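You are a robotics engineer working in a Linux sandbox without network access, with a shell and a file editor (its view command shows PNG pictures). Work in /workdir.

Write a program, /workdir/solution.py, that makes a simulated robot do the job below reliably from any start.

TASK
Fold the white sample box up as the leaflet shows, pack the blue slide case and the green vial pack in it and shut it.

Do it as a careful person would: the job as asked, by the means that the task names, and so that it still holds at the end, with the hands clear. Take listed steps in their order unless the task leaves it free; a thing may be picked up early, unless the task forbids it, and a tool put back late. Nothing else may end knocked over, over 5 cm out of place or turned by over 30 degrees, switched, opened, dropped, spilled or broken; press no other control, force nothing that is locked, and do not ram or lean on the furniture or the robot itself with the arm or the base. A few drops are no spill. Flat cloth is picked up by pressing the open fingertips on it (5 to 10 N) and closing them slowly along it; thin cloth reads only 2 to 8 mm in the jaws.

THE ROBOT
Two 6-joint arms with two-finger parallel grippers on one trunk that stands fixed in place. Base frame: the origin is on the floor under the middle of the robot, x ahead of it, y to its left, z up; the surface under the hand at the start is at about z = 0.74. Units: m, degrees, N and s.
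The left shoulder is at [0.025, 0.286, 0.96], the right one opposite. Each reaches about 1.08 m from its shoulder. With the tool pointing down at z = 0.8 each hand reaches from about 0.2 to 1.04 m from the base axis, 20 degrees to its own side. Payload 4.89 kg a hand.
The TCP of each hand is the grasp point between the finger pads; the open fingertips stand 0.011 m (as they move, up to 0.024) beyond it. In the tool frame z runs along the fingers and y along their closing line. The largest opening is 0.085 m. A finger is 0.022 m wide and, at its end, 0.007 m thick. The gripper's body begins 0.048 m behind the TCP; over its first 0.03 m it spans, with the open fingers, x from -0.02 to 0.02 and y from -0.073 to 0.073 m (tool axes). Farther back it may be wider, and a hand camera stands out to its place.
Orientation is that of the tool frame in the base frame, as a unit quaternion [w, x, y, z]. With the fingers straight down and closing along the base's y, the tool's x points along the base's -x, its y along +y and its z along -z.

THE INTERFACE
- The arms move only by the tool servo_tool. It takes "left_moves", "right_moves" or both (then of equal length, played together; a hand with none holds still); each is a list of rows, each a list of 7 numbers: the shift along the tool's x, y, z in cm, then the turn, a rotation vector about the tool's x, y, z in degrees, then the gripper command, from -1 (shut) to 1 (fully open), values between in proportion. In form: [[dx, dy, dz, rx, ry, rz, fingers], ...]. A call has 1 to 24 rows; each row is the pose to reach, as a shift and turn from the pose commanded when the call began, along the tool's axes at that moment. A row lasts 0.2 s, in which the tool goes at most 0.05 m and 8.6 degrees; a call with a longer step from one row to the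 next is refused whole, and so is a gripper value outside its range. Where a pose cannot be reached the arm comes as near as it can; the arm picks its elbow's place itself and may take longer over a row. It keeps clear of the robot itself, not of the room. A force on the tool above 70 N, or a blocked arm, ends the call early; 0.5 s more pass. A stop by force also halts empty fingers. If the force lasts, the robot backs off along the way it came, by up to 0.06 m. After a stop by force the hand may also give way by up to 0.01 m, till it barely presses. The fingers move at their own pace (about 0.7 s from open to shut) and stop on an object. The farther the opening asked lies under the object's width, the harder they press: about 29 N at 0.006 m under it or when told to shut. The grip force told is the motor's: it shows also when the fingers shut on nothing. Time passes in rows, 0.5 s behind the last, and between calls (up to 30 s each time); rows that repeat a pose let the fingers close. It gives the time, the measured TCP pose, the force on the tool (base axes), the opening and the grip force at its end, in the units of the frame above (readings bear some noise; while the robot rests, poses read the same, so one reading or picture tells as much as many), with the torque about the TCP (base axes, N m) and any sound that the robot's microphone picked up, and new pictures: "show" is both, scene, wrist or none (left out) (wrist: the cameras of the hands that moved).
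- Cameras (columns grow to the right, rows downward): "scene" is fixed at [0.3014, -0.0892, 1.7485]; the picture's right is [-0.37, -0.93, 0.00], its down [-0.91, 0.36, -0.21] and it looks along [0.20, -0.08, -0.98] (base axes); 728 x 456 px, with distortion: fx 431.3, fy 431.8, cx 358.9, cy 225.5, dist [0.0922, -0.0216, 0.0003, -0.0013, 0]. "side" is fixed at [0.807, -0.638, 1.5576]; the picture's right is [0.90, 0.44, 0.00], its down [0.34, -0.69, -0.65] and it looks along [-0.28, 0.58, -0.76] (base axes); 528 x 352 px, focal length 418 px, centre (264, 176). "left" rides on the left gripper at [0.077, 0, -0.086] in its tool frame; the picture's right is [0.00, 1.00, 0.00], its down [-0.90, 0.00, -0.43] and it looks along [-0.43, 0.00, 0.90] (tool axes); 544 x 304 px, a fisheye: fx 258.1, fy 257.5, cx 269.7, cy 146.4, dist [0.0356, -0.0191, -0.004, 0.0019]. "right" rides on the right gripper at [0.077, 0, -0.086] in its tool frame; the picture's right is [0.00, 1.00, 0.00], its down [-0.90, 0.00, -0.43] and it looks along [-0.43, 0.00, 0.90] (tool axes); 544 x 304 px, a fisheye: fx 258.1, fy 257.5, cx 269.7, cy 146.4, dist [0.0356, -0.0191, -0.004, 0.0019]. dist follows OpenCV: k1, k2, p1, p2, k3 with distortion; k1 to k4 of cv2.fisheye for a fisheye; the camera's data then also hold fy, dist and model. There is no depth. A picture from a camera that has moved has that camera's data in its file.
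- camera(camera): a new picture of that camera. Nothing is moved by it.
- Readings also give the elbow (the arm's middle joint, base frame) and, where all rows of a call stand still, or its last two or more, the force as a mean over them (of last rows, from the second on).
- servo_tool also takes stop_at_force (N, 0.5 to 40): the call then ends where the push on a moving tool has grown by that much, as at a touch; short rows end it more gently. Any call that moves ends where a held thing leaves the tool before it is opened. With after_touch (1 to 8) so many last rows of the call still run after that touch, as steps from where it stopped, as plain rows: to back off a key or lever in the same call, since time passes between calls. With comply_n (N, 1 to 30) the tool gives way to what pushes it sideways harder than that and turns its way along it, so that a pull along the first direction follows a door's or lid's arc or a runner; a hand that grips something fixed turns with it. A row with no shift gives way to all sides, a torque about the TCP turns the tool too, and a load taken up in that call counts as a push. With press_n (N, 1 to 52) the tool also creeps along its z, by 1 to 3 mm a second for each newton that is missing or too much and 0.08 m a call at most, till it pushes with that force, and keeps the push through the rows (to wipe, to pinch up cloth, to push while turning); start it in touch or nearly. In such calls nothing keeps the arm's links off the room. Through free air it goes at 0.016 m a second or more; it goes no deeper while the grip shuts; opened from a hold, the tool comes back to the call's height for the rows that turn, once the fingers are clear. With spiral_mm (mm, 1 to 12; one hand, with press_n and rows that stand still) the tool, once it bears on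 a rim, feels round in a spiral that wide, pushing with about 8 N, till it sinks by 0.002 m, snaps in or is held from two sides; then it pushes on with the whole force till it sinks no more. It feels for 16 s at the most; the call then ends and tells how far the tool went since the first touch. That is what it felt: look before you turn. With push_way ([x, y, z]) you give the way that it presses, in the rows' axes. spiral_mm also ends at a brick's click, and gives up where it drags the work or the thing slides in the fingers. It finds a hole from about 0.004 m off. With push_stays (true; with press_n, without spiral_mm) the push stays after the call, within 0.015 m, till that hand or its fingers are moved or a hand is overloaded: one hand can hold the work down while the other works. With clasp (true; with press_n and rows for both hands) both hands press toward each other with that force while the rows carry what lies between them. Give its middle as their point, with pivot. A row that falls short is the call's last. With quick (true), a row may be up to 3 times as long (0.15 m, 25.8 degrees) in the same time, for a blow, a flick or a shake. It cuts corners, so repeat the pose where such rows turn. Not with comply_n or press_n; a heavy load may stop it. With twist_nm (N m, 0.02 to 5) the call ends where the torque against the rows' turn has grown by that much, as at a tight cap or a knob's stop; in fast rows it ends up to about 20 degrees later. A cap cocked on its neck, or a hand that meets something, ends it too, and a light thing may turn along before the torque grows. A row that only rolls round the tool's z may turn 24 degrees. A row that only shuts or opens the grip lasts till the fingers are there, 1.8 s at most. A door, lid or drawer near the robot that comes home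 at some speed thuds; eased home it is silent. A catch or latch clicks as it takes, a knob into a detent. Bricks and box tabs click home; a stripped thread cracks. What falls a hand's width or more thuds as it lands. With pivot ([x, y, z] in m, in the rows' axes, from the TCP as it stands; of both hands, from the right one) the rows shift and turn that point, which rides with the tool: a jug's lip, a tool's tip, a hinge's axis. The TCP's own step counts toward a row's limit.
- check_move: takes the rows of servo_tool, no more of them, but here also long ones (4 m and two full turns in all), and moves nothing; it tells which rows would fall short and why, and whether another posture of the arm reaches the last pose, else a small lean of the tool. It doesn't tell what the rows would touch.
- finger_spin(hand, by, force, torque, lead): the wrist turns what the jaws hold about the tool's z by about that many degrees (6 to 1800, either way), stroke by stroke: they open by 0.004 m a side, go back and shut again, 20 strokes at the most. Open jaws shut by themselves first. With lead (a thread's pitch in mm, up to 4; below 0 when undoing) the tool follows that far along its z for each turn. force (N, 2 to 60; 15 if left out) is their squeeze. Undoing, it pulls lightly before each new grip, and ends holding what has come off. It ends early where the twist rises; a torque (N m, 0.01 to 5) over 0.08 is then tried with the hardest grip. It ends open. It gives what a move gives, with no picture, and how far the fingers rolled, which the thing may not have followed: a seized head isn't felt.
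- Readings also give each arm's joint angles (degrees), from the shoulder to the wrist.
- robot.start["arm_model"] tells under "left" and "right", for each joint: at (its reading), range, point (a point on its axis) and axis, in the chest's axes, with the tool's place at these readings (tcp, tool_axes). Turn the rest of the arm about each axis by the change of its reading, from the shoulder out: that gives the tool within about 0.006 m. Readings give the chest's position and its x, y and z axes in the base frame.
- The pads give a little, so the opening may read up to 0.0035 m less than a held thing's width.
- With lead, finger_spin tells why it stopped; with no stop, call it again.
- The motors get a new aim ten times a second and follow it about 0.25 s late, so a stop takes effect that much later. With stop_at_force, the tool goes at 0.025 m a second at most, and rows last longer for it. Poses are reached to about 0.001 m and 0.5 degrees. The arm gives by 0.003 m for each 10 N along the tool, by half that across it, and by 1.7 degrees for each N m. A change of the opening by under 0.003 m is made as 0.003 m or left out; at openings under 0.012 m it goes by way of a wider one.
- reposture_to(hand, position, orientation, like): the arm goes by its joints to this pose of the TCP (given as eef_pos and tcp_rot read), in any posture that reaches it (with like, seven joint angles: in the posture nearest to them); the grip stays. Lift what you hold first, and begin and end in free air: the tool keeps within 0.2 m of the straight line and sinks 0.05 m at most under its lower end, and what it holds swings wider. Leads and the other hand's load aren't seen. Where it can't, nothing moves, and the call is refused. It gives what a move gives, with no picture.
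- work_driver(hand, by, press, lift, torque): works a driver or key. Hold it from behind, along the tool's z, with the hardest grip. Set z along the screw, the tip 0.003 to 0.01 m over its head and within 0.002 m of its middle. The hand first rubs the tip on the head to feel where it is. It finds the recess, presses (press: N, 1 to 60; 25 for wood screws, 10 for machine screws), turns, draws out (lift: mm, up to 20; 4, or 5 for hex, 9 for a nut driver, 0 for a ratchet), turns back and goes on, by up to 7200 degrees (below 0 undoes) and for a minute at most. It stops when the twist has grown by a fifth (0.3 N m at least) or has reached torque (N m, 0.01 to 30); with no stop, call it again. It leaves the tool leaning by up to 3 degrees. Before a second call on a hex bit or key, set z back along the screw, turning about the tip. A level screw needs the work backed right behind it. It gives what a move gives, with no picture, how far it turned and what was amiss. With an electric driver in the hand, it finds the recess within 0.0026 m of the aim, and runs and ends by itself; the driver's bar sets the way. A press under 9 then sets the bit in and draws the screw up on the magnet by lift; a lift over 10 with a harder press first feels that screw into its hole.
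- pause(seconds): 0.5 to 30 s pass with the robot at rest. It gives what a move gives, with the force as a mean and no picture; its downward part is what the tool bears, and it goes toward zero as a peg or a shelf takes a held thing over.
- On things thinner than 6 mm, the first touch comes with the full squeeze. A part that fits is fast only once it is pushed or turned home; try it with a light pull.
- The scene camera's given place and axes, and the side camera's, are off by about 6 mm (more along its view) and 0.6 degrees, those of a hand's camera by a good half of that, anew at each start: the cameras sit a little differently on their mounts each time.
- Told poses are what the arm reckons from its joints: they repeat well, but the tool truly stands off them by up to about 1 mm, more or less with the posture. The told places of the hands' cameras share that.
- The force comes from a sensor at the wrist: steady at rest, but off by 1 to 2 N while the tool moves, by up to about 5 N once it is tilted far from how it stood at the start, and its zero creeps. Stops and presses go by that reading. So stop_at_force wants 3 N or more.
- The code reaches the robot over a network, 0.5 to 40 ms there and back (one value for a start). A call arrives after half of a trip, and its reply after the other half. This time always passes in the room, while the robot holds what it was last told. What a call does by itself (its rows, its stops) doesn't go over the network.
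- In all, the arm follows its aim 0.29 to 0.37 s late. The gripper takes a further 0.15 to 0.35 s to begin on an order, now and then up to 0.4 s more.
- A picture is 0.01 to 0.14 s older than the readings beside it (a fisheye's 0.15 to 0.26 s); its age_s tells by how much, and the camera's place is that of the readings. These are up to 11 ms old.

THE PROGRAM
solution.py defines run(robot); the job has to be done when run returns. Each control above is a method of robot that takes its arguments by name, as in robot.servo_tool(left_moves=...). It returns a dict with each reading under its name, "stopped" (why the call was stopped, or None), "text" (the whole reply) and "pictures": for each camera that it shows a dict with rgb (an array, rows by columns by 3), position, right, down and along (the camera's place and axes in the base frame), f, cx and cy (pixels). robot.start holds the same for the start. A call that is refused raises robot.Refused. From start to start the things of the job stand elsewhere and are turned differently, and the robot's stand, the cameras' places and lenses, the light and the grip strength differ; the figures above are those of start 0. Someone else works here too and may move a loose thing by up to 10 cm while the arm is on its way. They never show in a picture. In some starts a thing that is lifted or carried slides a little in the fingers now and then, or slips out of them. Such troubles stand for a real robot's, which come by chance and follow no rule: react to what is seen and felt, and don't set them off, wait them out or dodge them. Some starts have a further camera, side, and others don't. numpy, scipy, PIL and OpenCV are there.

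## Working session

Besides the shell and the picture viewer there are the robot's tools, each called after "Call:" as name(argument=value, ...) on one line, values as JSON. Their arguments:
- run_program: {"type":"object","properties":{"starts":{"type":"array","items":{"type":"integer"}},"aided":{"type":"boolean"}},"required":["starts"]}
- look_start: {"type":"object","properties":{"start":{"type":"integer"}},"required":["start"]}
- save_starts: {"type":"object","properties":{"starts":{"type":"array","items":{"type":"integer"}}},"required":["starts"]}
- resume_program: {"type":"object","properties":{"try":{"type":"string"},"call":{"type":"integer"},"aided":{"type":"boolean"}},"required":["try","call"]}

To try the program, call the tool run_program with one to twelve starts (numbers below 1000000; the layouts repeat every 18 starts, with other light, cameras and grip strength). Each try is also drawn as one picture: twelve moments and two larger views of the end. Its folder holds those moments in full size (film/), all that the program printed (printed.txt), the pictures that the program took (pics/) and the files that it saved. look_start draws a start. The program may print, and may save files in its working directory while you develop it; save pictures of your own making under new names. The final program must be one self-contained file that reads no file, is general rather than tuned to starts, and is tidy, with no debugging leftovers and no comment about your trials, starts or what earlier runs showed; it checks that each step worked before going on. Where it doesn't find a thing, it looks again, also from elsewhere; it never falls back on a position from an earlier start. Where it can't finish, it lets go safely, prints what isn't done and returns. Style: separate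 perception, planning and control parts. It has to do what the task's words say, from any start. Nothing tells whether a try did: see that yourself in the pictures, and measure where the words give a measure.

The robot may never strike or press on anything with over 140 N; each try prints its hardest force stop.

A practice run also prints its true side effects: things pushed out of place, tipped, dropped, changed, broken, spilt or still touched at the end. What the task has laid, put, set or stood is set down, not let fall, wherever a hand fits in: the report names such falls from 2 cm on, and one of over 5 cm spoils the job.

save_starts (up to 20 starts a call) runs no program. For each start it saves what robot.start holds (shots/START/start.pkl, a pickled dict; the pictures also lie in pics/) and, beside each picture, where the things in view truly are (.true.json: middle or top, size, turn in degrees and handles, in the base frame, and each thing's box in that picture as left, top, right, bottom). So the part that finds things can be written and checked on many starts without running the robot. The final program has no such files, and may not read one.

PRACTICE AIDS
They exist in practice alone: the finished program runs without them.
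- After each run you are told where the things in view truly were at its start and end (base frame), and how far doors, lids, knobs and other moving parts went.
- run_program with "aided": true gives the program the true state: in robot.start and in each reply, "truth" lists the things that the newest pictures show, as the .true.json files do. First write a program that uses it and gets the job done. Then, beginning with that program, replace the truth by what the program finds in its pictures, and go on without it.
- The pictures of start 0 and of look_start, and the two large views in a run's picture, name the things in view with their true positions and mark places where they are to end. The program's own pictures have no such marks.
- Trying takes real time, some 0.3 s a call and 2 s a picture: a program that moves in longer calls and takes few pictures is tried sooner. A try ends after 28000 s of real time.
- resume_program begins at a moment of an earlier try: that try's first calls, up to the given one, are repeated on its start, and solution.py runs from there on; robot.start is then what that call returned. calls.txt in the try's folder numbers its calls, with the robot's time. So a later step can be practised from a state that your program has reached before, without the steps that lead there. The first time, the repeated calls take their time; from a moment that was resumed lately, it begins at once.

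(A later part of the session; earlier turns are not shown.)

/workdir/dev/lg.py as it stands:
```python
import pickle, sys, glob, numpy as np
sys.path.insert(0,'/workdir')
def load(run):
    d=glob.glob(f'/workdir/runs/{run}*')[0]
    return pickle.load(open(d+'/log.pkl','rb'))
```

```bash
cd /workdir && cat src/e_job.py; cat dev/overlay.py
```

```text
# ----------------------------------------------------------------------------- the job

ATTEMPTS = 4


def both(panel, value):
    return {f'{side} {panel}': value for side in SIDES}


def sign_of(panel):
    return SIDES[panel.split()[0]]


class Job:
    """The steps of the job. Each one looks first, so it can be begun again after a mishap."""

    def __init__(self, robot):
        self.hands, self.eyes = Hands(robot), Eyes(robot)
        self.room = None
        self.box = None
        self.folds = dict.fromkeys(PANELS, 0.)
        self.loose = ()
        self.pinned = None
        self.load = None
        self.packing = False
        self.packed = {}

    def steps(self):
        return [('make room for the blank', self.make_room),
                ('fold the sides up', self.fold_sides),
                ('fold the front ears in', self.fold_front_ears),
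                ('raise the front wall', self.raise_front_wall),
                ('roll the inner wall in and click its tabs home', self.lock_front_wall),
                ('fold the back ears in', self.fold_back_ears),
                ("crease the lid's wings and flap", self.crease_lid),
                ('raise the back wall and the lid', self.raise_lid),
                ('pack the slide case and the vial pack', self.pack),
                ('shut the lid', self.shut_lid)]

    def let_go(self):
        self.pinned = None
        if self.load:
            self.put_back(*self.load)
        for hand in SIDES:
            self.hands.back_out(hand)
        self.step_aside()

    # Looking

    def step_aside(self, *hands):
        """Takes the hands up and out of the scene camera's way."""
        paths = {}
        for hand in hands or SIDES:
            point, axes, opening = self.hands.pose(hand)
            above = np.array([point[0], point[1], max(point[2], TABLE + 200)])
            paths[hand] = [(above, axes, opening), (np.array([400, 520 * SIDES[hand], TABLE + 250]), tool(180), 0.)]
        self.hands.go_both(paths)

    def shot_from(self, hand, *poses):
        self.hands.go(hand, *poses, rest=2)
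        return self.eyes.take(hand)

    def overview(self):
        """Shots of the whole table: first from the scene camera, then from the hands."""
        self.step_aside()
        yield self.eyes.take('scene')
        for hand, side in SIDES.items():
            shots = [self.shot_from(hand, (np.array([x, side * y, TABLE + 320]), tool(180), 0.)) for x, y in ((400, 330), (540, 330), (500, 60))]
            self.step_aside(hand)
            yield from shots

    def search(self, name, find, shots=()):
        """What find(shot) first gives, in the shots at hand or in new ones."""
        for shot in chain(shots, self.overview()):
            if found := find(shot):
                return found
        raise Failed(f'the {name} was not found')

    def survey(self, wanted):
        """Finds the box and the wanted items; returns the items' frames."""
        shots = [next(self.overview())]
        self.box = self.search('box', partial(self.eyes.search_box, folds=self.folds, loose=self.loose), shots).frame
        return {item: self.search(item.name, partial(self.eyes.find_item, item), shots) for item in wanted}

    def look(self, view, loose=(), expected=()):
        """Finds the box anew, and the angles of its loose creases: with a hand's camera, or else from above."""
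        self.loose, folds = tuple(loose), {**self.folds, **dict(expected)}
        shot = self.shot_from(view[0], viewpoint(self.box, *view[1:]))
        fit = self.eyes.find_box(shot, self.box, folds, self.loose)
        if fit is None:
            self.unpin()
            shot = next(self.overview())
            fit = self.eyes.find_box(shot, self.box, folds, self.loose)
        if fit is None or not fit.frame.is_near(self.box, 20, 8):
            raise Failed('the box is not where it was')
        self.box, self.folds = fit.frame, fit.folds
        return shot

    def calibrate(self):
        """Measures the flat blank, the cameras' errors and the free room."""
        for _ in range(ATTEMPTS):
            self.survey(())
            shots = [self.eyes.take('scene')]
            above = self.box.world((40, 0, 200))
            for hand in SIDES:
                shots += [self.shot_from(hand, (above, tool(180 + turn * SIDES[hand]), 0.)) for turn in (90, 0, -90)]
                self.step_aside(hand)
            if self.eyes.calibrate(shots, self.box):
                items = self.survey(ITEMS)
                self.room = Room(*self.eyes.free_depth(self.eyes.take('scene'), self.box), self.box, items)
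                return
        raise Failed('the blank was not recognised from near by')

    # Making room

    def make_room(self):
        """Moves the items out of the way and, while it is flat, brings the blank to its place."""
        if self.room is None:
            self.calibrate()
        for _ in range(10):
            items = self.survey(() if self.packing else ITEMS)
            must_slide = max(self.folds.values()) < 20 and not self.room.is_in_place(self.box)
            path = self.room.path(self.box) if must_slide else [self.box]
            areas = self.room.needed_areas(path)
            in_the_way = [item for item, frame in items.items() if clearance(item, frame, areas) < 8]
            if in_the_way:
                self.park(in_the_way[0], items, areas)
            elif must_slide:
                self.slide_blank(path)
            else:
                return
        raise Failed('no room could be made round the box')

    def park(self, item, items, areas):
        hand, spot = nearer_hand(items[item]), self.room.parking_place(item, items, areas)
        frame = self.pick(hand, item, items[item])
        self.carry(hand, [frame.origin, spot.origin], LOW)
        self.set_down(hand, item, spot, LOW)

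    def slide_blank(self, path):
        """Slides the blank over the table between both hands' open fingertips."""
        hands = self.hands
        left_side, camera, path = clamp_stroke(path)

        def poses(frames, gap, z):
            return {hand: [frame.pose((0, left_side * side * (130 + FINGER_HALF + gap), z), tool(camera), WIDE) for frame in frames]
                    for hand, side in SIDES.items()}

        hands.go_both(poses(path[:1], 10, 130))
        hands.go_both(poses(path[:1], 10, 8))
        hands.go_both(poses(path[:1], 10, .8), 2.5)
        hands.go_both(poses(path[:1], -.7, .8), 2.5)
        hands.go_both(poses(path, -.7, .8))
        hands.go_both(poses(path[-1:], 6, .8), 4.)
        hands.go_both(poses(path[-1:], 6, 80))

    # Carrying

    def pick(self, hand, item, frame):
        """Grips the item across its width, looking again till it is seen to lie still. Returns where it lay."""
        hands, opening = self.hands, item.width + 26

        def pose(z):
            return frame.pose((0, 0, z), tool(wrist_heading(frame.yaw) - frame.yaw), opening)

        hands.go(hand, pose(200))
        for _ in range(ATTEMPTS):
            expected, frame = frame, self.eyes.find_item(item, self.shot_from(hand, pose(75)), frame)
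            if frame is None:
                break
            if frame.is_near(expected, 10, 8, 180):
                hands.go(hand, pose(RIM + 8))
                if hands.feel(hand, pose(GRIP_HEIGHT + finger_reach(item.width) - finger_reach(opening)), 6, 4.):
                    break
                hands.grip(hand, item.width - 7)
                if abs(hands.width(hand) - item.width + 1) > 4:
                    break
                self.load = hand, item, frame
                return frame
        raise Failed(f'the {item.name} was not gripped')

    def carry(self, hand, places, height, camera=None):
        """Takes the held item over the places with its underside at that height."""
        _, axes, opening = self.hands.pose(hand)
        poses = [(np.array([x, y, TABLE + height + GRIP_HEIGHT]), axes, opening) for x, y, _ in places]
        turn = [] if camera is None else [(poses[-1][0], tool(camera), opening)]
        self.hands.go(hand, *poses, *turn)

    def set_down(self, hand, item, target, height):
        """Takes the held item to the target at that height and sets it down, however it has shifted in the fingers."""
        hands = self.hands
        point, axes, opening = hands.pose(hand)
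        held = self.eyes.find_item(item, self.eyes.take(hand), Frame(*point[:2], 0, point[2] - GRIP_HEIGHT), held=True)
        shift = np.clip((held.origin - point) @ axes[:, 0], -35, 35) if held else 0.
        place = target.origin - axes[:, 0] * shift
        self.carry(hand, [point, place], height)
        if not hands.feel(hand, (place + UP * (GRIP_HEIGHT + 8), axes, opening), 8, 5.):
            hands.feel(hand, (place, axes, opening), 8)
        if hands.tip(hand)[2] > target.z + item.height + 4:
            raise Failed(f'the {item.name} met something on its way down')
        self.load = None
        hands.grip(hand, item.width + 6)
        hands.lift(hand, 80)

    def put_back(self, hand, item, frame):
        """Sets an item that is still in the fingers down where it was taken from."""
        self.load = None
        if self.hands.width(hand) > item.width - 5:
            self.carry(hand, [self.hands.tip(hand), *way_into_box(self.box, frame)[::-1], frame.origin], OVER_WALL)
            self.set_down(hand, item, frame, LOW)

    # Folding

    def is_pinned(self, pin):
        return self.pinned == pin and self.hands.force(pin[0])[2] > pin[-1] / 2

    def pin(self, pin):
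        """Holds the box down with one hand's shut fingers."""
        hand, u, toward, lean, newtons = pin
        hands, axes = self.hands, tool(toward, lean)
        self.unpin()
        touch = CARD + FINGER_HALF * cos_sin(lean)[1]
        hands.go(hand, *[self.box.pose((u, 0, z), axes) for z in (90, touch + 12, touch + 4)])
        hands.feel(hand, self.box.pose((u, 0, touch - 4), axes), 4)
        hands.press(hand, newtons)
        self.pinned = pin

    def unpin(self):
        if self.pinned:
            self.hands.lift(self.pinned[0], 85)
        self.pinned = None

    def fold_till(self, least, fold, pin, view, also_loose=()):
        """Folds the panels one by one till a look shows each of them at its least angle.

        fold(panel) returns the angle at which the panel should come to rest.
        """
        if self.pinned not in (None, pin):
            self.pin(pin)
        for _ in range(2 * len(least) + 2):
            self.look(view, [*also_loose, *least])
            short = [panel for panel, angle in least.items() if self.folds[panel] < angle]
            if not short:
                return
            if self.is_pinned(pin):
                self.folds[short[0]] = fold(short[0])
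            else:
                self.pin(pin)
        raise Failed(f'the {short[0]} did not stay folded')

    def pry(self, hand, crease, angles, push=13.):
        """Lifts a panel by pushing on its edge, if that lies on the table, so that a finger will fit under it."""
        hands, length = self.hands, crease.length
        hands.go(hand, *[crease.at(length + 7, z) for z in (70, 12, 4)])
        hands.tare(hand)
        for _ in range(3):
            hands.feel(hand, crease.at(length + 7, -4), 3, .8)
            floor = crease.place_of(hands.tip(hand))[1] - .3
            if floor < 1.2:
                break
        r = length + 1
        for _ in range(7):
            hands.go(hand, crease.at(r, floor), step=3., rest=1)
            force = crease.along(hands.force(hand), 0)
            if force > push - 2.5:
                break
            r -= np.clip((push - force) * .33, .7, 3.5)
        else:
            return
        error = crease.place_of(hands.tip(hand))[0] - length
        crease.point, r = crease.point + crease.out * error, r - error
        for last, angle in zip((0, *angles), angles):
            hands.go(hand, crease.behind((last + angle) / 2, r, -floor), crease.behind(angle, r, -floor))
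            force = crease.along(hands.force(hand), angle)
            if force < 2:
                break
            r -= np.clip((push - force) * .3, -2, 2.5)

    def fold_panel(self, hand, crease, over, seconds):
        """Folds a panel past its angle and holds it there, since the card springs back."""
        hands, length = self.hands, crease.length
        self.pry(hand, crease, (3, 10, 19, 29, 39, 48))
        hands.go(hand, crease.behind(36, length + 2), crease.at(length + 6, .6 * length), crease.at(length + 6, 2.5))
        up = [crease.behind(angle, length - 2, np.interp(angle, [14, 35], [.19 * length, 9])) for angle in range(14, 90, 8)]
        down = [crease.behind(angle, length - 11) for angle in np.linspace(90, over, (over - 90) // 8 + 2)]
        hands.go(hand, *up, *down, rest=1)
        hands.wait(seconds)
        hands.go(hand, *down[::-1], crease.at(.7 * length, length - 11), crease.at(.7 * length, 75))
        return over * REST_SHARE

    def fold_ear(self, hand, end, side, over):
        hands = self.hands
        hands.go(hand, ear_pose(self.box, end, side, 0, 75, 14), ear_pose(self.box, end, side, 0, gap=14))
        arc = [ear_pose(self.box, end, side, angle) for angle in np.linspace(0, over, 16)]
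        hands.go(hand, *arc)
        hands.wait(4)
        hands.go(hand, *arc[:5:-1], ear_pose(self.box, end, side, 60, 75))
        return over * REST_SHARE

    def fold_sides(self):
        def fold(panel):
            side = sign_of(panel)
            return self.fold_panel('left', Crease(self.box, (-10, side * 81.4), side * 90, 48.6, -90), 136, 5)

        self.fold_till(both('side', 65), fold, PIN_FROM_BACK, VIEW_OF_FRONT)

    def fold_front_ears(self):
        self.fold_till(both('front ear', 60), lambda panel: self.fold_ear('left', -1, sign_of(panel), 160),
                       PIN_FROM_BACK, VIEW_OF_FRONT, both('side', 0))

    def raise_front_wall(self):
        hands = self.hands

        def fold(_):
            hands.go('left', self.box.pose((-190, 0, 110), tool(180)))
            crease = Crease(self.box, (-122, 0), 180, 51, 180)
            if self.folds['front wall'] < 12:
                self.pry('left', crease, (3, 10, 19, 28, 37, 46))
                hands.wait(2)
                hands.go('left', crease.behind(42, 53))
            hands.go('left', crease.at(59, 30), crease.at(63, 12, 30))
            crease = Crease(self.box, (-71.8, 0), 180, 101.2, 180)
            hands.go('left', *[crease.behind(angle, np.interp(angle, [10, 30, 60, 90], [97, 93, 88, 85]),
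                                             np.interp(angle, [10, 30, 90], [6, 8, 0]), np.interp(angle, [30, 90], [30, 10]))
                               for angle in (10, 20, 30, 42, 54, 66, 78, 90)], step=8.)
            hands.wait(2)
            hands.go('left', crease.at(30, 80), crease.at(95, 75), crease.at(110, 130))
            self.folds.update({'wall top': 7, 'inner wall': 11})
            return 40

        self.fold_till({'front wall': 28}, fold, PIN_FROM_BACK, VIEW_OF_FRONT, both('side', 0))
< truncated lines 333-358 >
...((-88, 46), (-55, 82))]
        roll = [((-77, 42), (-43, 77)), ((-76, 30), (-39, 66)), ((-75, 22), (-38, 56)), ((-75, 19), (-39, 47)),
                ((-74.5, 17), (-40, 36)), ((-74, 17), (-42, 24)), ((-76, 16), (-45, 12)), ((-75, 16), (-53, 14)), ((-74, 16), (-60, 16))]
        hands.go('left', *[straddle(box, *tips, -30) for tips in approach])
        hands.go_on('left', *[straddle(box, *tips, -30) for tips in roll], step=4., turn=3.)
        hands.go_on('left', box.pose((-68.5, -30, 17), tool(-90)), rest=4)
        self.folds.update({'front wall': 50, 'wall top': 40, 'inner wall': 60})
        hands.grip('right', 30)
        hands.lift('right', 75)

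    def seat_tabs(self):
        """Presses on the top of the pinched wall and eases the pinch, so that the tabs slip into their slots."""
        hands, box, axes = self.hands, self.box, tool(0, 20, 45)
        hands.go('right', box.pose((-20, 60, 90), axes), box.pose((-70, 60, 75), axes), box.pose((-70, 60, 62), axes))
        hands.feel('right', box.pose((-70, 60, 48), axes), 4)
        hands.press('right', 45)
        hands.grip('left', 16)
        hands.lift('right', 50)
        hands.go('right', box.pose((60, 60, 120), tool(-90)), box.pose((150, 0, 170), tool(-90)))
        hands.grip('left', 30 if hands.clicks >= 2 else WIDE)
        hands.lift('left', 100)

    def fold_back_ears(self):
        self.fold_till(both('back ear', 60), lambda panel: self.fold_ear('right', 1, sign_of(panel), 166),
                       PIN_FROM_FRONT, VIEW_OF_BACK)

    def crease_lid(self):
        def fold(panel):
            if panel != 'flap':
                side = sign_of(panel)
                return self.fold_panel('right', Crease(self.box, (208, side * 77.1), side * 90, 40, -90), 156, 5)
            self.hands.go('right', self.box.pose((300, 0, 90), tool(0)))
            return self.fold_panel('right', Crease(self.box, (252.6, 0), 0, 40, 0), 92, 2)

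        self.fold_till({**both('wing', 70), 'flap': 30}, fold, PIN_ON_LID, VIEW_OF_LID)

    def raise_lid(self):
        hands = self.hands

        def fold(_):
            crease = Crease(self.box, (71.6, 0), 0, 181, 0)
            hands.go('right', crease.at(225, 190), crease.at(225, 70, 35))
            if self.folds['back wall'] < 10:
                hands.go('right', crease.at(215, 17, 35), crease.at(196, 17, 35))
                arc = [behind_lid(wall, lid, 19, 55) for wall, lid in ((8, 7), (16, 10), (24, 12), (34, 12), (46, 12))]
                hands.go('right', *[crease.at(*point, 35) for point in arc], step=10.)
                hands.wait(3)
                hands.go('right', *[crease.at(*behind_lid(wall, 10, 19, 50), 35) for wall in (36, 26, 16)], crease.at(225, 70, 40))
            hands.go('right', crease.at(215, 22, 45), crease.at(150, 22, 45))
            arc = [behind_lid(wall, 10, radius) - (0, drop) for wall, radius, drop in ((25, 95, 8), (45, 75, 0), (70, 55, 0), (91, 45, 0))]
            hands.go('right', *[crease.at(*point, 45) for point in arc], step=10.)
            hands.wait(4)
            hands.go('right', *[crease.at(r, z, lean) for r, z, lean in ((30, 90, 45), (100, 70, 45), (200, 70, 45), (260, 120, 20), (240, 220, 0))])
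            return 43

        self.fold_till({'back wall': 30}, fold, PIN_FROM_FRONT, VIEW_OF_BACK)
        self.unpin()

    # Packing and shutting

    def look_into_tray(self):
        shot = self.look(VIEW_OF_TRAY, ['back wall'])
        for item in ITEMS:
            if (outline := self.eyes.find_in_tray(item, shot, self.box)) is not None:
                self.packed[item] = outline

    def put_in(self, item, target):
        box, frame = self.box, self.search(item.name, partial(self.eyes.find_item, item))
        hand = nearer_hand(frame)
        frame = self.pick(hand, item, frame)
        camera = min((90, 270), key=lambda side: abs(side - wrist_heading(frame.yaw)))
        self.carry(hand, [frame.origin, *way_into_box(box, frame)], LOW, camera + wrapped(box.yaw - camera, 180))
        self.set_down(hand, item, target, OVER_WALL)
        if hand != VIEW_OF_TRAY[0]:
            self.step_aside(hand)

    def pack(self):
        self.packing = True
        self.look_into_tray()
        for item in ITEMS:
            if item not in self.packed:
                self.put_in(item, packing_place(item, self.box, self.packed))
                self.look_into_tray()
            if item not in self.packed:
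                raise Failed(f'the {item.name} does not lie in the box')

    def shut_lid(self):
        self.look(VIEW_OF_TRAY, ['back wall', 'lid'])
        self.tuck_lid_in()
        least = {'lid': 85, **both('wing', 55)}
        self.look(VIEW_OF_TOP, least, {**both('wing', 89), 'back wall': 88, 'lid': 92, 'flap': 88})
        if any(self.folds[panel] < angle for panel, angle in least.items()):
            raise Failed('the lid did not stay shut')
        self.step_aside()

    def tuck_lid_in(self):
        """The right hand brings the back wall up and the lid down; the left one backs the box and guides the flap in."""
        hands, box = self.hands, self.box
        front = Crease(box, (-73.3, 0), 180, 0, 180)
        hands.go('left', front.at(20, 110, 45, WIDE), front.at(12, 46, 45, WIDE), front.at(0, 46, 45, WIDE))
        hands.go('right', box.pose((330, 0, 200), tool(-90)), straddle(box, (320, 70), (283, 120)))
        hands.go_on('right', *[straddle(box, *tips) for tips in (((215, 45), (178, 95)), ((185, 40), (150, 90)), ((150, 48), (115, 98)))], step=15.)
        for slope, lower in ((90, (105, 53)), (70, (85, 48)), (55, (76, 42)), (44, (74.5, 37)), (34, (74.5, 33)), (24, (74.5, 30))):
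            hands.go_on('right', straddle(box, lower, on_lid(slope)), step=8., turn=5.)
        hands.go('left', front.at(22, 50, 30), front.at(28, 72))
        hands.go('left', *[front.at(r, z) for r, z in ((15, 72), (9, 63), (3, 56), (-5, 56), (-13.5, 56))], step=4.)
        for slope in (17, 10):
            hands.go_on('right', straddle(box, (74.5, 25), on_lid(slope)), step=2., turn=2.)
        hands.go('left', front.at(10, 58), front.at(10, 100), front.at(-45, 100), front.at(-45, 75))
        hands.feel('left', front.at(-45, 50.5), 12, 3.)
        hands.wait(3)
        hands.go_on('right', straddle(box, (95, 35), (30, 85)), straddle(box, (150, 80), (85, 130)))
        hands.lift('left', 60)
        self.step_aside('left')


def attempt(job, step, refused):
    """Does a step; after a mishap it lets go, looks round and begins the step again. Returns the last trouble, or None."""
    trouble = None
    for _ in range(ATTEMPTS):
        try:
            if trouble:
                job.let_go()
                job.make_room()
            step()
            return None
        except (Failed, refused) as error:
            trouble = error
    return trouble


def run(robot):
    job = Job(robot)
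    steps = job.steps()
    for index, (_, step) in enumerate(steps):
        trouble = attempt(job, step, robot.Refused)
        if trouble:
            with suppress(Failed, robot.Refused):
                job.let_go()
            print(f'Stopped: {trouble}. Not done:', '; '.join(name for name, _ in steps[index:]))
            return
    print('The box is folded, packed and shut.')


# ================= development overlay =================
import pickle, os
SHORT = {'left side': 'Ls', 'right side': 'Rs', 'left front ear': 'Lfe', 'right front ear': 'Rfe', 'left back ear': 'Lbe', 'right back ear': 'Rbe', 'front wall': 'fw', 'wall top': 'wt', 'inner wall': 'iw', 'back wall': 'bw', 'lid': 'lid', 'left lid wing': 'Lw', 'right lid wing': 'Rw', 'lid flap': 'flap'}
def truth(r):
    return {t['name'].replace('white sample box', '').strip() or 'box': t for t in r.get('truth', [])}
def true_frame(T):
    b = T['box']; c = np.array(b['centre']) * 1000
    ax = {'left side': (-0.0, 81.4), 'right side': (0, -81.4), 'back wall': (71.7, 0), 'front wall': (-71.7, 0)}
    P = [(np.zeros(2), c[:2])] + [(np.array(v), np.array(T[k]['pivot'][:2]) * 1000) for k, v in ax.items() if k in T]
    if 'lid' in T and abs(T.get('back wall', {'now': 9})['now']) < 2 and abs(T['lid']['now']) < 2: P.append((np.array([186.2, 0]), np.array(T['lid']['centre'][:2]) * 1000))
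    a = np.array([p[0] for p in P]); w = np.array([p[1] for p in P]); am, wm = a.mean(0), w.mean(0); a = a - am; w = w - wm
    yaw = np.degrees(np.arctan2(np.sum(a[:, 0] * w[:, 1] - a[:, 1] * w[:, 0]), np.sum(a * w))) if len(P) > 2 else b['yaw'] + 90
    o = wm - turned(UP, yaw)[:2, :2] @ am
    return Frame(o[0], o[1], yaw)
LOG = []; DEV = {'T': {}, 'n': 0, 'angles': {}, 'calls': 0}
def note(job, tag, hand=None):
    r = job.hands.reading; T = truth(r); s = f"{r['time']:.0f}s c{DEV['calls']} {tag}"
    if hand and job.box: s += f" tip {np.round(job.box.local(job.hands.tip(hand)), 1).tolist()} F {np.round(job.hands.force(hand) @ job.box.axes, 1).tolist()}"
    ch = {v: round(T[k]['now']) for k, v in SHORT.items() if k in T and abs(T[k]['now'] - DEV['angles'].get(v, 0)) > 1.5}
    DEV['angles'].update(ch); s += ' ' + ' '.join(f'{k}={v}' for k, v in ch.items())
    if 'box' in T and job.box:
        t = true_frame(T); s += f" box{np.round(job.box.local(t.origin))[:2].astype(int).tolist()},{wrapped(t.yaw - job.box.yaw):.0f}" + (f" tilt{T['box']['tilt']}" if T['box']['tilt'] else '')
    print(s)
class Spy:
    def __init__(self, robot): self.r = robot; self.start = robot.start; self.Refused = robot.Refused
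    def __getattr__(self, name):
        def call(**kw):
            DEV['calls'] += 1
            out = getattr(self.r, name)(**kw)
            if 'truth' in out: DEV['T'] = truth(out)
            if name == 'camera': LOG.append({'camera': kw['camera'], 'picture': out['pictures'][kw['camera']], 'truth': out.get('truth'), 'folds': dict(DEV['job'].folds), 'loose': DEV['job'].loose, 'box': vars(DEV['job'].box) if DEV['job'].box else None, 'call': DEV['calls'], 'step': DEV.get('step')})
            if name == 'servo_tool':
                F = max(np.linalg.norm(out[h + '_contact_force']) for h in SIDES)
                with open('trace.txt', 'a') as f:
                    job = DEV['job']; fr = job.box or Frame(0, 0, 0)
                    hs = [h for h in SIDES if h + '_moves' in kw]
                    f.write(f"c{DEV['calls']} {out['time']:.0f}s " + ' '.join(f"{h[0]} {np.round(fr.local(np.array(out[h + '_eef_pos']) * 1000 + Rotation.from_quat(np.roll(out[h + '_tcp_rot'], -1)).as_matrix()[:, 2] * finger_reach(job.hands.opening[h])), 1).tolist()} F{np.round(np.array(out[h + '_contact_force']) @ fr.axes, 1).tolist()} w{out[h + '_width'] * 1000:.0f}" for h in hs)
                            + ' ' + ' '.join(f"{v}={DEV['T'][k]['now']:.0f}" for k, v in SHORT.items() if k in DEV['T'] and abs(DEV['T'][k]['now']) > 1.5) + (' STOP ' + out['stopped'][:60] if out['stopped'] else '') + (' HEARD' + out['text'].partition('heard')[2][:25].split('\n')[0] if 'heard' in out['text'] else '') + '\n')
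            return out
        return call
def wrap(name):
    inner = getattr(Job, name)
    def outer(self, *a, **k):
        out = inner(self, *a, **k); note(self, name); return out
    setattr(Job, name, outer)
for _n in WRAP: wrap(_n)
def err(f):
    if 'box' not in DEV['T'] or len([k for k in ('left side', 'right side', 'back wall', 'front wall') if k in DEV['T']]) < 2: return ''
    t = true_frame(DEV['T']); return f"err {np.round(t.local(f.origin)[:2], 1).tolist()},{wrapped(f.yaw - t.yaw):.1f}"
def trace(s):
    with open('trace.txt', 'a') as f: f.write(s + '\n')
def _fb(self, shot, guess, folds, loose, inner=Eyes.find_box):
    f = inner(self, shot, guess, folds, loose); inv = {k.replace('lid wing', 'wing').replace('lid flap', 'flap'): k for k in SHORT}
    trace(f"  box {shot[0]} " + ('None' if f is None else f"share {f.share:.2f} {err(f.frame)} at {f.frame.x:.0f},{f.frame.y:.0f},{f.frame.yaw:.0f} " + ' '.join(f"{SHORT[inv[k]]} {f.folds[k]:.0f}/{DEV['T'].get(inv[k], {}).get('now', '')}" for k in loose)))
    return f
Eyes.find_box = _fb
def _fi(self, item, shot, near=None, held=False, inner=Eyes.find_item):
    f = inner(self, item, shot, near, held); t = DEV['T'].get(item.name)
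    trace(f"  {item.colour} {shot[0]} " + ('None' if f is None else f"at {f.x:.0f},{f.y:.0f},{f.z - TABLE:.0f},{f.yaw:.0f}") + (f" true {np.round(np.array(t['centre']) * 1000 - [0, 0, TABLE + 9]).tolist()} {t['yaw'] % 180} tilt {t.get('tilt')}" if t else ''))
    return f
Eyes.find_item = _fi
def _ft(self, item, shot, box, inner=Eyes.find_in_tray):
    o = inner(self, item, shot, box); q = None if o is None else box.local(np.insert(o, 2, 0, axis=1))[:, :2]
    trace(f'  tray {item.colour} ' + ('None' if o is None else f'{np.round(q.min(0))} {np.round(q.max(0))}')); return o
Eyes.find_in_tray = _ft
def _cal(self, shots, blank, inner=Eyes.calibrate):
    f = inner(self, shots, blank); trace(f"  calib {f and err(f)} " + str({k: np.round(v, 1).tolist() for k, v in self.mounts.items()})); return f
Eyes.calibrate = _cal
_init = Failed.__init__
def _loud(self, *a):
    _init(self, *a)
    if not isinstance(self, Slipped) or DEV.get('step') in (0, 8): note(DEV['job'], f'!! {str(a[0])[:110]}'); trace(f'  !! {a[0]}')
Failed.__init__ = _loud
def run(robot):
    job = DEV['job'] = Job(Spy(robot)); steps = job.steps()
    if RESUME: RESUME(job)
    try:
        for index, (name, step) in list(enumerate(steps))[FIRST:LAST]:
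            DEV['step'] = index; trace(f'== {index} {name}')
            trouble = attempt(job, step, robot.Refused)
            if trouble:
                note(job, f'FAILED in {name}: {str(trouble)[:200]}'); return
            if VERBOSE: note(job, f'== {index}')
        note(job, 'DONE')
    finally:
        if SAVE: pickle.dump({'log': LOG, 'mounts': job.eyes.mounts, 'room': job.room and vars(job.room) | {'place': vars(job.room.place)}}, open('log.pkl', 'wb'))
STATES = [{}, {}, both('side', 77), both('front ear', 90), {'front wall': 40, 'wall top': 7, 'inner wall': 11},
          {**both('side', 89.5), 'front wall': 90, 'wall top': 90, 'inner wall': 90}, both('back ear', 94), {**both('wing', 88), 'flap': 50}, {'back wall': 43}, {}]
def resume_from(folder):
    def hook(job):
        for s in STATES[:FIRST + 1]: job.folds.update(s)
        L = pickle.load(open(f'/workdir/runs/{folder}/log.pkl', 'rb')); job.eyes.mounts = L['mounts']
        job.room = Room.__new__(Room); vars(job.room).update(L.get('room') or {'near': 290, 'far': 798, 'place': {'x': 540, 'y': 10, 'yaw': -90}}); job.room.place = Frame(**job.room.place)
        DEV['T'] = truth(job.hands.robot.r.start)
        if 'box' not in DEV['T']: job.eyes.take('scene')
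        job.box = true_frame(DEV['T'])
        if FIRST > 4: job.hands.clicks = 2
        if FIRST == 9: job.packing = True
    return hook
if isinstance(RESUME, str): RESUME = resume_from(RESUME)
if 'EXP' in globals():
    Job.steps = lambda self: [('exp', lambda: EXP(self))] * 12
    LAST = FIRST + 1
```

```bash
cd /workdir && sed -n 328,362p src/e_job.py; tail -45 runs/052_start30/trace.txt | cut -c1-220; cat runs/052_start30/printed.txt | cut -c1-250; ls runs/052_start30 runs/052_start30/pics; cat dev/v3.py; cat dev/ev2.py
```

```text
            hands.go('left', crease.at(30, 80), crease.at(95, 75), crease.at(110, 130))
            self.folds.update({'wall top': 7, 'inner wall': 11})
            return 40

        self.fold_till({'front wall': 28}, fold, PIN_FROM_BACK, VIEW_OF_FRONT, both('side', 0))

    def lock_front_wall(self):
        locked = {**both('side', 89.7), 'front wall': 89.5, 'wall top': 90, 'inner wall': 90}
        self.unpin()
        for _ in range(3):
            clicked = self.hands.clicks >= 2
            self.look(VIEW_OF_FRONT, ['front wall', *both('side', 0)], locked if clicked else ())
            if clicked and self.folds['front wall'] > 80:
                self.folds.update(locked)
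                return
            self.roll_inner_wall()
            self.seat_tabs()
        raise Failed('the tabs did not click home')

    def roll_inner_wall(self):
        """The right hand holds a side upright while the left one turns the inner wall in and pinches it to the front wall.

        The inner finger rises as it closes, so that it does not drag the tabs onto the floor.
        """
        hands, box, axes = self.hands, self.box, tool(0, 30)
        hands.go('right', box.pose((20, -88, 75), axes, 50), rest=2)
        hands.go('right', box.pose((20, -88, 16), axes, 50))
        hands.go_on('right', *[box.pose((20, v, 16), axes, opening) for v, opening in ((-85, 30), (-81.4, 12), (-81.4, 0))], step=1.5, rest=1)
        hands.press('right', 15)
        approach = [((-215, 120), (-182, 155)), ((-215, 50), (-182, 85)), ((-205, 22), (-172, 57)), ((-153, 27), (-120, 62)),
                    ((-115, 42), (-82, 77)), ((-88, 46), (-55, 82))]
        roll = [((-77, 42), (-43, 77)), ((-76, 30), (-39, 66)), ((-75, 22), (-38, 56)), ((-75, 19), (-39, 47)),
                ((-74.5, 17), (-40, 36)), ((-74, 17), (-42, 24)), ((-76, 16), (-45, 12)), ((-75, 16), (-53, 14)), ((-74, 16), (-60, 16))]
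        hands.go('left', *[straddle(box, *tips, -30) for tips in approach])
        hands.go_on('left', *[straddle(box, *tips, -30) for tips in roll], step=4., turn=3.)
c71 650s r [301.8, 0.5, 94.7] F[-2.5, 2.5, 0.0] w62 Ls=90 Rs=90 Lfe=90 Rfe=90 Lbe=94 Rbe=95 fw=89 wt=93 iw=86 bw=42 flap=49
c72 652s r [196.6, 0.2, 69.9] F[-1.9, 3.2, 0.2] w62 Ls=90 Rs=90 Lfe=90 Rfe=90 fw=89 wt=93 iw=86 bw=46 Lw=89 Rw=86 flap=49
c73 653s r [167.0, 0.1, 64.9] F[-2.1, 3.3, 0.2] w62 Ls=90 Rs=90 Lfe=90 Rfe=90 fw=89 wt=93 iw=86 bw=54 lid=2 Lw=89 Rw=86 flap=49
c74 655s r [132.2, -0.2, 72.7] F[-1.9, 2.9, 0.3] w62 Lfe=90 Rfe=90 Lbe=94 Rbe=95 fw=89 wt=93 iw=86 bw=69 lid=2 Lw=89 Rw=86 flap=49
c75 657s r [88.8, 0.3, 78.8] F[-1.6, 3.0, -0.3] w62 Lfe=90 Rfe=90 Lbe=94 Rbe=95 fw=89 wt=93 iw=86 bw=89 lid=4 Lw=89 Rw=86 flap=49
c76 658s r [69.9, -0.1, 75.3] F[0.1, 3.7, 1.1] w62 Rs=90 Lfe=90 Rfe=90 Lbe=94 Rbe=95 fw=90 wt=93 iw=86 bw=91 lid=19 Lw=89 Rw=86
c77 660s r [58.9, 0.1, 68.9] F[0.1, 3.6, 0.7] w65 Rs=90 Lfe=90 Rfe=90 Lbe=94 Rbe=95 fw=90 wt=93 iw=86 bw=91 lid=33 Lw=89 Rw=86
c78 661s r [54.3, -0.4, 63.5] F[-0.6, 2.6, 1.7] w65 Lfe=90 Rfe=90 Lbe=94 Rbe=95 fw=90 wt=93 iw=86 bw=91 lid=44 Lw=89 Rw=86 flap=49
c79 663s r [51.0, -0.1, 57.9] F[-0.3, 3.5, 1.9] w68 Lfe=90 Rfe=90 Lbe=94 Rbe=95 fw=90 wt=93 iw=86 bw=91 lid=54 Lw=89 Rw=87 flap=49
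c80 664s r [48.3, 0.1, 52.6] F[-0.9, 2.3, 1.9] w68 Lfe=90 Rfe=90 Lbe=94 Rbe=95 fw=90 wt=93 iw=86 bw=91 lid=64 Lw=89 Rw=88 flap=49
c81 666s l [-111.7, -0.5, 71.2] F[-0.2, -0.1, -0.4] w0 Lfe=90 Rfe=90 Lbe=94 Rbe=95 fw=89 wt=93 iw=86 bw=91 lid=64 Lw=89 Rw=88 flap=49
c82 670s l [-71.4, -0.3, 54.5] F[-3.3, 0.0, -0.3] w0 Lfe=90 Rfe=90 Lbe=94 Rbe=95 fw=89 wt=93 iw=86 bw=91 lid=61 Lw=89 Rw=87 flap=100
c83 671s r [47.3, 0.4, 47.6] F[-0.1, 3.6, 4.7] w69 Lfe=90 Rfe=90 Lbe=94 Rbe=95 fw=89 wt=93 iw=86 bw=90 lid=71 Lw=89 Rw=88 flap=103
c84 672s r [46.4, 0.1, 44.3] F[1.0, 1.6, 4.9] w69 Lfe=90 Rfe=90 Lbe=94 Rbe=95 fw=89 wt=93 iw=86 bw=91 lid=76 Lw=89 Rw=88 flap=102
c85 675s l [-39.3, -0.2, 74.9] F[0.2, 0.4, 1.3] w0 Lfe=90 Rfe=90 Lbe=94 Rbe=95 fw=89 wt=93 iw=86 bw=89 lid=80 Lw=89 Rw=88 flap=96
c86 677s l [-39.7, -0.4, 50.0] F[-0.6, 0.2, 1.8] w0 Lfe=90 Rfe=90 Lbe=89 Rbe=89 fw=89 wt=93 iw=86 bw=87 lid=93 Lw=88 Rw=88 flap=86
c88 682s r [62.4, -0.1, 59.9] F[-1.8, 2.3, 0.1] w82 Lfe=90 Rfe=90 Lbe=89 Rbe=89 fw=89 wt=93 iw=86 bw=87 lid=93 Lw=88 Rw=88 flap=86
c89 684s r [117.6, -0.2, 104.4] F[-2.1, 2.4, -0.3] w82 Ls=90 Rs=90 Lfe=90 Rfe=90 fw=89 wt=93 iw=86 bw=87 lid=93 Lw=88 Rw=88 flap=86
c90 685s l [-39.3, -0.1, 109.9] F[0.2, -0.4, -0.5] w0 Lfe=90 Rfe=90 Lbe=89 Rbe=89 fw=89 wt=93 iw=86 bw=87 lid=93 Lw=88 Rw=88 flap=86
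c91 689s l [-514.5, -136.2, 249.1] F[-0.0, -0.3, -0.1] w0 Ls=90 Rs=90 Lbe=89 Rbe=89 fw=89 wt=93 iw=86 bw=87 lid=93 Lw=88 Rw=88 flap=86
c92 692s r [70.0, 34.9, 170.3] F[0.8, 0.1, -0.2] w0 Ls=90 Rs=90 Lfe=90 Lbe=89 Rbe=89 wt=93 iw=86 bw=87 lid=93 Lw=88 Rw=88 flap=86
  box right share 0.90 err [-0.9, -0.2],-0.2 at 543,11,-90 lid 82/93.3 Lw 89/88.3 Rw 89/87.8
  !! the lid did not stay shut
c94 694s l [-510.6, -137.9, 250.3] F[-0.0, -0.5, -0.2] w0 Ls=90 Rs=90 Lfe=90 Lbe=89 Rbe=89 wt=93 iw=86 bw=87 lid=93 Lw=88 Rw=88 flap=86
c95 695s l [-510.8, -138.4, 259.7] F[-0.2, -0.6, -0.6] w0 Ls=90 Rs=90 Lfe=90 Lbe=89 Rbe=89 wt=93 iw=86 bw=87 lid=93 Lw=88 Rw=88 flap=86
c96 696s r [73.2, 35.7, 171.3] F[0.8, -0.0, -0.8] w0 Ls=90 Rs=90 Lfe=90 Lbe=89 Rbe=89 wt=93 iw=86 bw=87 lid=93 Lw=88 Rw=88 flap=86
c97 697s r [73.1, 35.8, 180.6] F[0.1, 0.3, -0.6] w0 Ls=90 Rs=90 Lfe=90 Lbe=89 Rbe=89 wt=93 iw=86 bw=87 lid=93 Lw=88 Rw=88 flap=86
c98 701s l [-509.6, -138.6, 250.3] F[-0.3, 0.2, 0.1] w0 r [529.6, -147.1, 250.9] F[-0.1, 0.0, -0.4] w0 
c99 702s l [-509.8, -138.7, 250.3] F[-0.2, 0.4, -0.2] w0 r [529.6, -147.2, 250.9] F[0.3, -0.0, -0.2] w0 
  box scene share 0.75  at 557,9,91 lid 78/ Lw 89/ Rw 89/
c101 711s l [-10.7, 34.5, 191.0] F[0.8, 0.6, -0.8] w0 Rs=90 Rfe=90 Lbe=89 Rbe=89 fw=89 wt=93 iw=86 bw=87 lid=93 Lw=88 Rw=88 flap=86
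c102 712s l [-10.7, 34.5, 190.8] F[1.0, 0.7, -1.2] w0 Rs=90 Rfe=90 Lbe=89 Rbe=89 fw=89 wt=93 iw=86 bw=87 lid=93 Lw=88 Rw=88 flap=86
  box left share 0.88 err [2.5, -1.4],-179.9 at 542,7,91 bw 87/87.4 lid 80/93.3
c104 720s l [-72.7, 5.3, 130.2] F[0.9, -0.3, -0.6] w85 Ls=90 Rs=90 Lbe=89 Rbe=89 fw=89 wt=93 iw=86 bw=87 lid=93 Lw=88 Rw=88 flap=86
c105 724s l [-80.7, -0.2, 38.6] F[0.4, -0.6, 0.7] w85 Ls=90 Rs=90 Lbe=89 Rbe=89 fw=89 wt=93 iw=86 bw=87 lid=93 Lw=88 Rw=88 flap=86
c106 726s r [-267.7, 102.0, 235.7] F[-0.8, -0.4, -1.1] w0 Ls=90 Rs=90 Lbe=89 Rbe=89 fw=89 wt=93 iw=86 bw=87 lid=93 Lw=88 Rw=88 flap=86
  !! the right hand fell short
c107 727s l [-80.6, -0.1, 38.7] F[0.1, -0.6, 0.4] w85 Ls=90 Rs=90 Lbe=89 Rbe=89 fw=89 wt=93 iw=86 bw=87 lid=93 Lw=88 Rw=88 flap=86
  !! the left hand fell short
c108 728s l [-80.6, -0.1, 38.7] F[0.1, -0.5, 0.3] w85 Ls=90 Rs=90 Lbe=89 Rbe=89 fw=89 wt=93 iw=86 bw=87 lid=93 Lw=88 Rw=88 flap=86
c109 729s l [-80.6, -0.1, 38.7] F[0.4, -0.5, 0.2] w85 Ls=90 Rs=90 Lbe=89 Rbe=89 fw=89 wt=93 iw=86 bw=87 lid=93 Lw=88 Rw=88 flap=86
c110 730s r [-268.1, 101.9, 236.6] F[-0.1, -0.1, -0.8] w0 Ls=90 Rs=90 Lbe=89 Rbe=89 fw=89 wt=93 iw=86 bw=87 lid=93 Lw=88 Rw=88 flap=86
c111 731s r [-268.2, 102.2, 246.5] F[0.1, 0.1, -0.9] w0 Ls=90 Rs=90 Lbe=89 Rbe=89 fw=89 wt=93 iw=86 bw=87 lid=93 Lw=88 Rw=88 flap=86
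c112 732s l [-71.4, 0.1, 40.2] F[0.4, -0.0, 0.1] w85 r [-268.2, 102.2, 246.4] F[0.1, 0.2, -0.8] w0 Ls=90 Rs=90 Lbe=89 Rbe=89 fw=89 wt=93 iw=86 bw=87 lid=93 Lw=88 Rw=88 flap=86
  !! the left hand fell short
526s c14 !! test drop Ls=90 Rs=90 Lfe=90 Rfe=90 Lbe=94 Rbe=95 fw=89 wt=93 iw=86 bw=43 Rw=86 box[0, 0],0
567s c33 !! test abort  box[0, 0],1
638s c67 == 8 Lw=89 box[0, 0],1
692s c93 !! the lid did not stay shut Lbe=89 Rbe=89 bw=87 lid=93 Rw=88 flap=86 box[1, 0],0
726s c106 !! the right hand fell short  box[3, -1],-180
727s c107 !! the left hand fell short  box[3, -1],-180
732s c112 !! the left hand fell short  box[3, -1],-180
732s c112 FAILED in shut the lid: the left hand fell short  box[3, -1],-180
runs/052_start30:
calls.txt
film
film.png
log.pkl
pics
printed.txt
solution.py
trace.txt

runs/052_start30/pics:
282_left.json
282_left.png
284_scene.json
284_scene.png
287_left.json
287_left.png
302_scene.json
302_scene.png
304_left.json
304_left.png
306_scene.json
306_scene.png
309_right.json
309_right.png
316_right.json
316_right.png
329_scene.json
329_scene.png
331_left.json
331_left.png
333_scene.json
333_scene.png
336_right.json
336_right.png
341_right.json
341_right.png
350_left.json
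350_left.png
352_left.json
352_left.png
377_right.json
377_right.png
384_scene.json
384_scene.png
387_left.json
387_left.png
# v3.py run:call ... : overlay of the TRUE box (truth frame + angles) on the map
import sys; sys.path.insert(0,'/workdir/dev')
from lg import *; from per import *
src=open('/workdir/dev/overlay.py').read(); exec(src[:src.index('LOG = []')])
out=[]
for a in sys.argv[1:]:
    run,c=a.split(':'); L=load(run); eyes=Eyes(None); eyes.mounts=L['mounts']; folds={}
    for e in L['log']:
        if e['truth']:
            T=truth(e); folds.update({k.replace('lid wing','wing').replace('lid flap','flap'):T[k]['now'] for k in SHORT if k in T})
        if e['call']>=int(c): break
    box=true_frame(T); shot=(e['camera'],e['picture']); print(run,e['call'],e['camera'],{k:np.round(v,1).tolist() for k,v in L['mounts'].items() if k==e['camera']})
    w=eyes.close_view(shot,box.world(BLANK_MIDDLE),320)
    img=np.clip(w.rgb,0,255).astype(np.uint8).copy()
    m,p,n=w.outline(box_solids(folds),box,np.zeros(6)); o,h=w.edges(w.tone('card'),p,n,3); s=w.sample(w.seen,p)>.99
    img=cv2.resize(img,None,fx=2*w.cell,fy=2*w.cell)
    for pp,oo,hh,ss in zip(p,o,h,s):
        col=(0,0,255) if not ss else (255,0,0) if hh<=.15 else (255,160,0) if abs(oo)>1.5*w.cell else (0,200,0)
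        cv2.circle(img,tuple(int(x) for x in (pp-w.corner)*2+1),2,col,-1)
    out.append(img[140:1140,400:880])
cv2.imwrite('/workdir/dev/v.png',np.hstack(out)[...,::-1])
import sys,time; sys.path.insert(0,'/workdir/dev')
from lg import *; import per; from per import *
src=open('/workdir/dev/overlay.py').read(); exec(src[:src.index('LOG = []')])
inv={k.replace('lid wing','wing').replace('lid flap','flap'):k for k in SHORT}
def one(run,noise=0,cams=('left','right','scene'),steps=range(1,10)):
    rng=np.random.default_rng(1); L=load(run); eyes=Eyes(None); eyes.mounts=L['mounts']; t=None; out=[]
    for e in L['log']:
        if not e['box'] or not e['truth'] or e['step'] not in steps: continue
        T=truth(e)
        if 'box' not in T: continue
        if len([k for k in ('left side','right side','back wall','front wall') if k in T])>=2: t=true_frame(T)
        elif t is None or e['camera']!='scene': continue
        if e['camera'] not in cams or (e['step']==8 and e['camera']!='scene' and np.linalg.norm(np.array(e['picture']['position'][:2])*1000-t.origin[:2])>60): continue
        shot=(e['camera'],e['picture']); t0=time.time()
        g=t.moved(*rng.uniform(-noise,noise,2),rng.uniform(-noise,noise)/6) if noise else Frame(**e['box'])
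        f=eyes.search_box(shot,e['folds'],e['loose']) if e['camera']=='scene' else eyes.find_box(shot,g,e['folds'],e['loose'])
        s=f"{run} c{e['call']} s{e['step']} {e['camera']} "
        if f is None: out.append(s+'NONE'); continue
        ang=[f.folds[k]-T[inv[k]]['now'] for k in e['loose'] if inv[k] in T]; d=t.local(f.frame.origin)[:2]
        out.append(s+f"share {f.share:.2f} err {np.round(d,1)} {wrapped(f.frame.yaw-t.yaw):.1f} ang {max(ang,key=abs,default=0):.0f} {time.time()-t0:.1f}s"+(' <<<<' if abs(d).max()>3 else ''))
    return out
if __name__=='__main__':
    from multiprocessing import Pool
    with Pool(4) as p:
        for o in p.starmap(one,[(r,float(sys.argv[1])) for r in sys.argv[2:]]): print('\n'.join(o))
```

```bash
cd /workdir && cat src/a_*.py src/b_*.py > dev/per.py && python3 dev/v3.py 052_start30:93 && grep -h "lid " runs/04[5-9]*/trace.txt runs/05*/trace.txt | grep "^  box right" | head -30; ls runs | tail -20; python3 -c "
import cv2
a=cv2.imread('runs/052_start30/pics/377_right.png'); cv2.imwrite('dev/w.png',cv2.resize(a,None,fx=2,fy=2))"
```

```text
052_start30 93 right {'right': [2.2, -1.0, 2.0, 0.3, -0.2, -0.0]}
  box right share 0.62 err [0.5, 1.4],-0.2 at 435,22,-88 lid 81/82.7 Lw 73/90.6 Rw 89/87.6 flap 89/92.3
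  box right share 0.68 err [0.7, 1.5],-0.2 at 435,22,-88 lid 81/82.7 Lw 89/90.6 Rw 89/87.6 flap 89/92.3
  box right share 0.78 err [-0.4, 0.7],-0.3 at 434,23,-88 lid 82/82.7 Lw 89/90.6 Rw 89/87.6 flap 66/92.3
  box right share 0.71 err [-1.3, 1.1],-0.2 at 435,24,-88 lid 88/89.9 Lw 89/89.9 Rw 89/87.7 flap 42/89.1
  box right share 0.88 err [-1.3, 0.5],-0.1 at 434,24,-88 lid 92/89.9 Lw 89/89.9 Rw 89/87.7 flap 88/89.1
  box right share 0.58 err [-1.3, 1.8],-0.2 at 435,24,-88 lid 92/93.3 Lw 89/89.8 Rw 89/87.8 flap 88/86.3
  box right share 0.71 err [-1.3, 1.2],-0.2 at 435,24,-88 lid 92/93.3 Lw 89/89.8 Rw 89/87.8 flap 88/86.3
  box right share 0.91 err [-0.5, 1.1],-0.2 at 435,23,-88 lid 92/93.3 Lw 89/89.8 Rw 89/87.8 flap 88/86.3
  box right share 0.82 err [-2.4, -1.0],-0.2 at 545,-1,-90 lid 85/92.7 Lw 69/90.0 Rw 89/87.7
  box right share 0.81 err [-1.7, 1.8],0.0 at 563,16,-89 lid 92/93.0 Lw 89/89.4 Rw 89/90.4
  box right share 0.62 err [-6.2, -1.9],0.0 at 559,23,-90 lid 88/93.0 Lw 89/89.4 Rw 72/87.8
  box right share 0.94 err [-0.9, -0.4],-0.1 at 543,2,-90 lid 92/92.9 Lw 89/89.4 Rw 89/87.7
  box right share 0.93 err [-1.5, 0.7],-0.0 at 562,12,-90 lid 92/93.0 Lw 89/89.8 Rw 89/87.7
  box right share 0.94 err [0.4, 0.1],0.2 at 544,12,-90 lid 92/92.6 Lw 89/90.6 Rw 89/88.3
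  box right share 0.86 err [-1.0, 0.6],-0.0 at 548,6,-90 lid 92/92.7 Lw 89/90.3 Rw 89/87.7
  box right share 0.73 err [13.3, 0.7],-0.1 at 545,-8,-90 lid 92/92.8 Lw 89/89.5 Rw 89/88.1
  box right share 0.94 err [-0.9, 1.2],-0.1 at 548,14,-90 lid 92/92.8 Lw 89/89.2 Rw 89/88.0
  box right share 0.95 err [0.0, 0.9],-0.0 at 547,11,-90 lid 92/93.0 Lw 89/89.0 Rw 89/87.7
  box right share 0.92 err [-0.2, -0.5],-0.0 at 543,9,-89 lid 92/92.5 Lw 89/88.3 Rw 89/87.7
  box right share 0.90 err [-0.9, -0.2],-0.2 at 543,11,-90 lid 82/93.3 Lw 89/88.3 Rw 89/87.8
045_start1
046_start4
046_start6
046_start7
046_start9
047_start16
047_start5
048_start16
049_start21
049_start26
049_start31
050_start20
050_start22
050_start24
050_start25
051_start27
051_start28
051_start29
051_start30
052_start30
```

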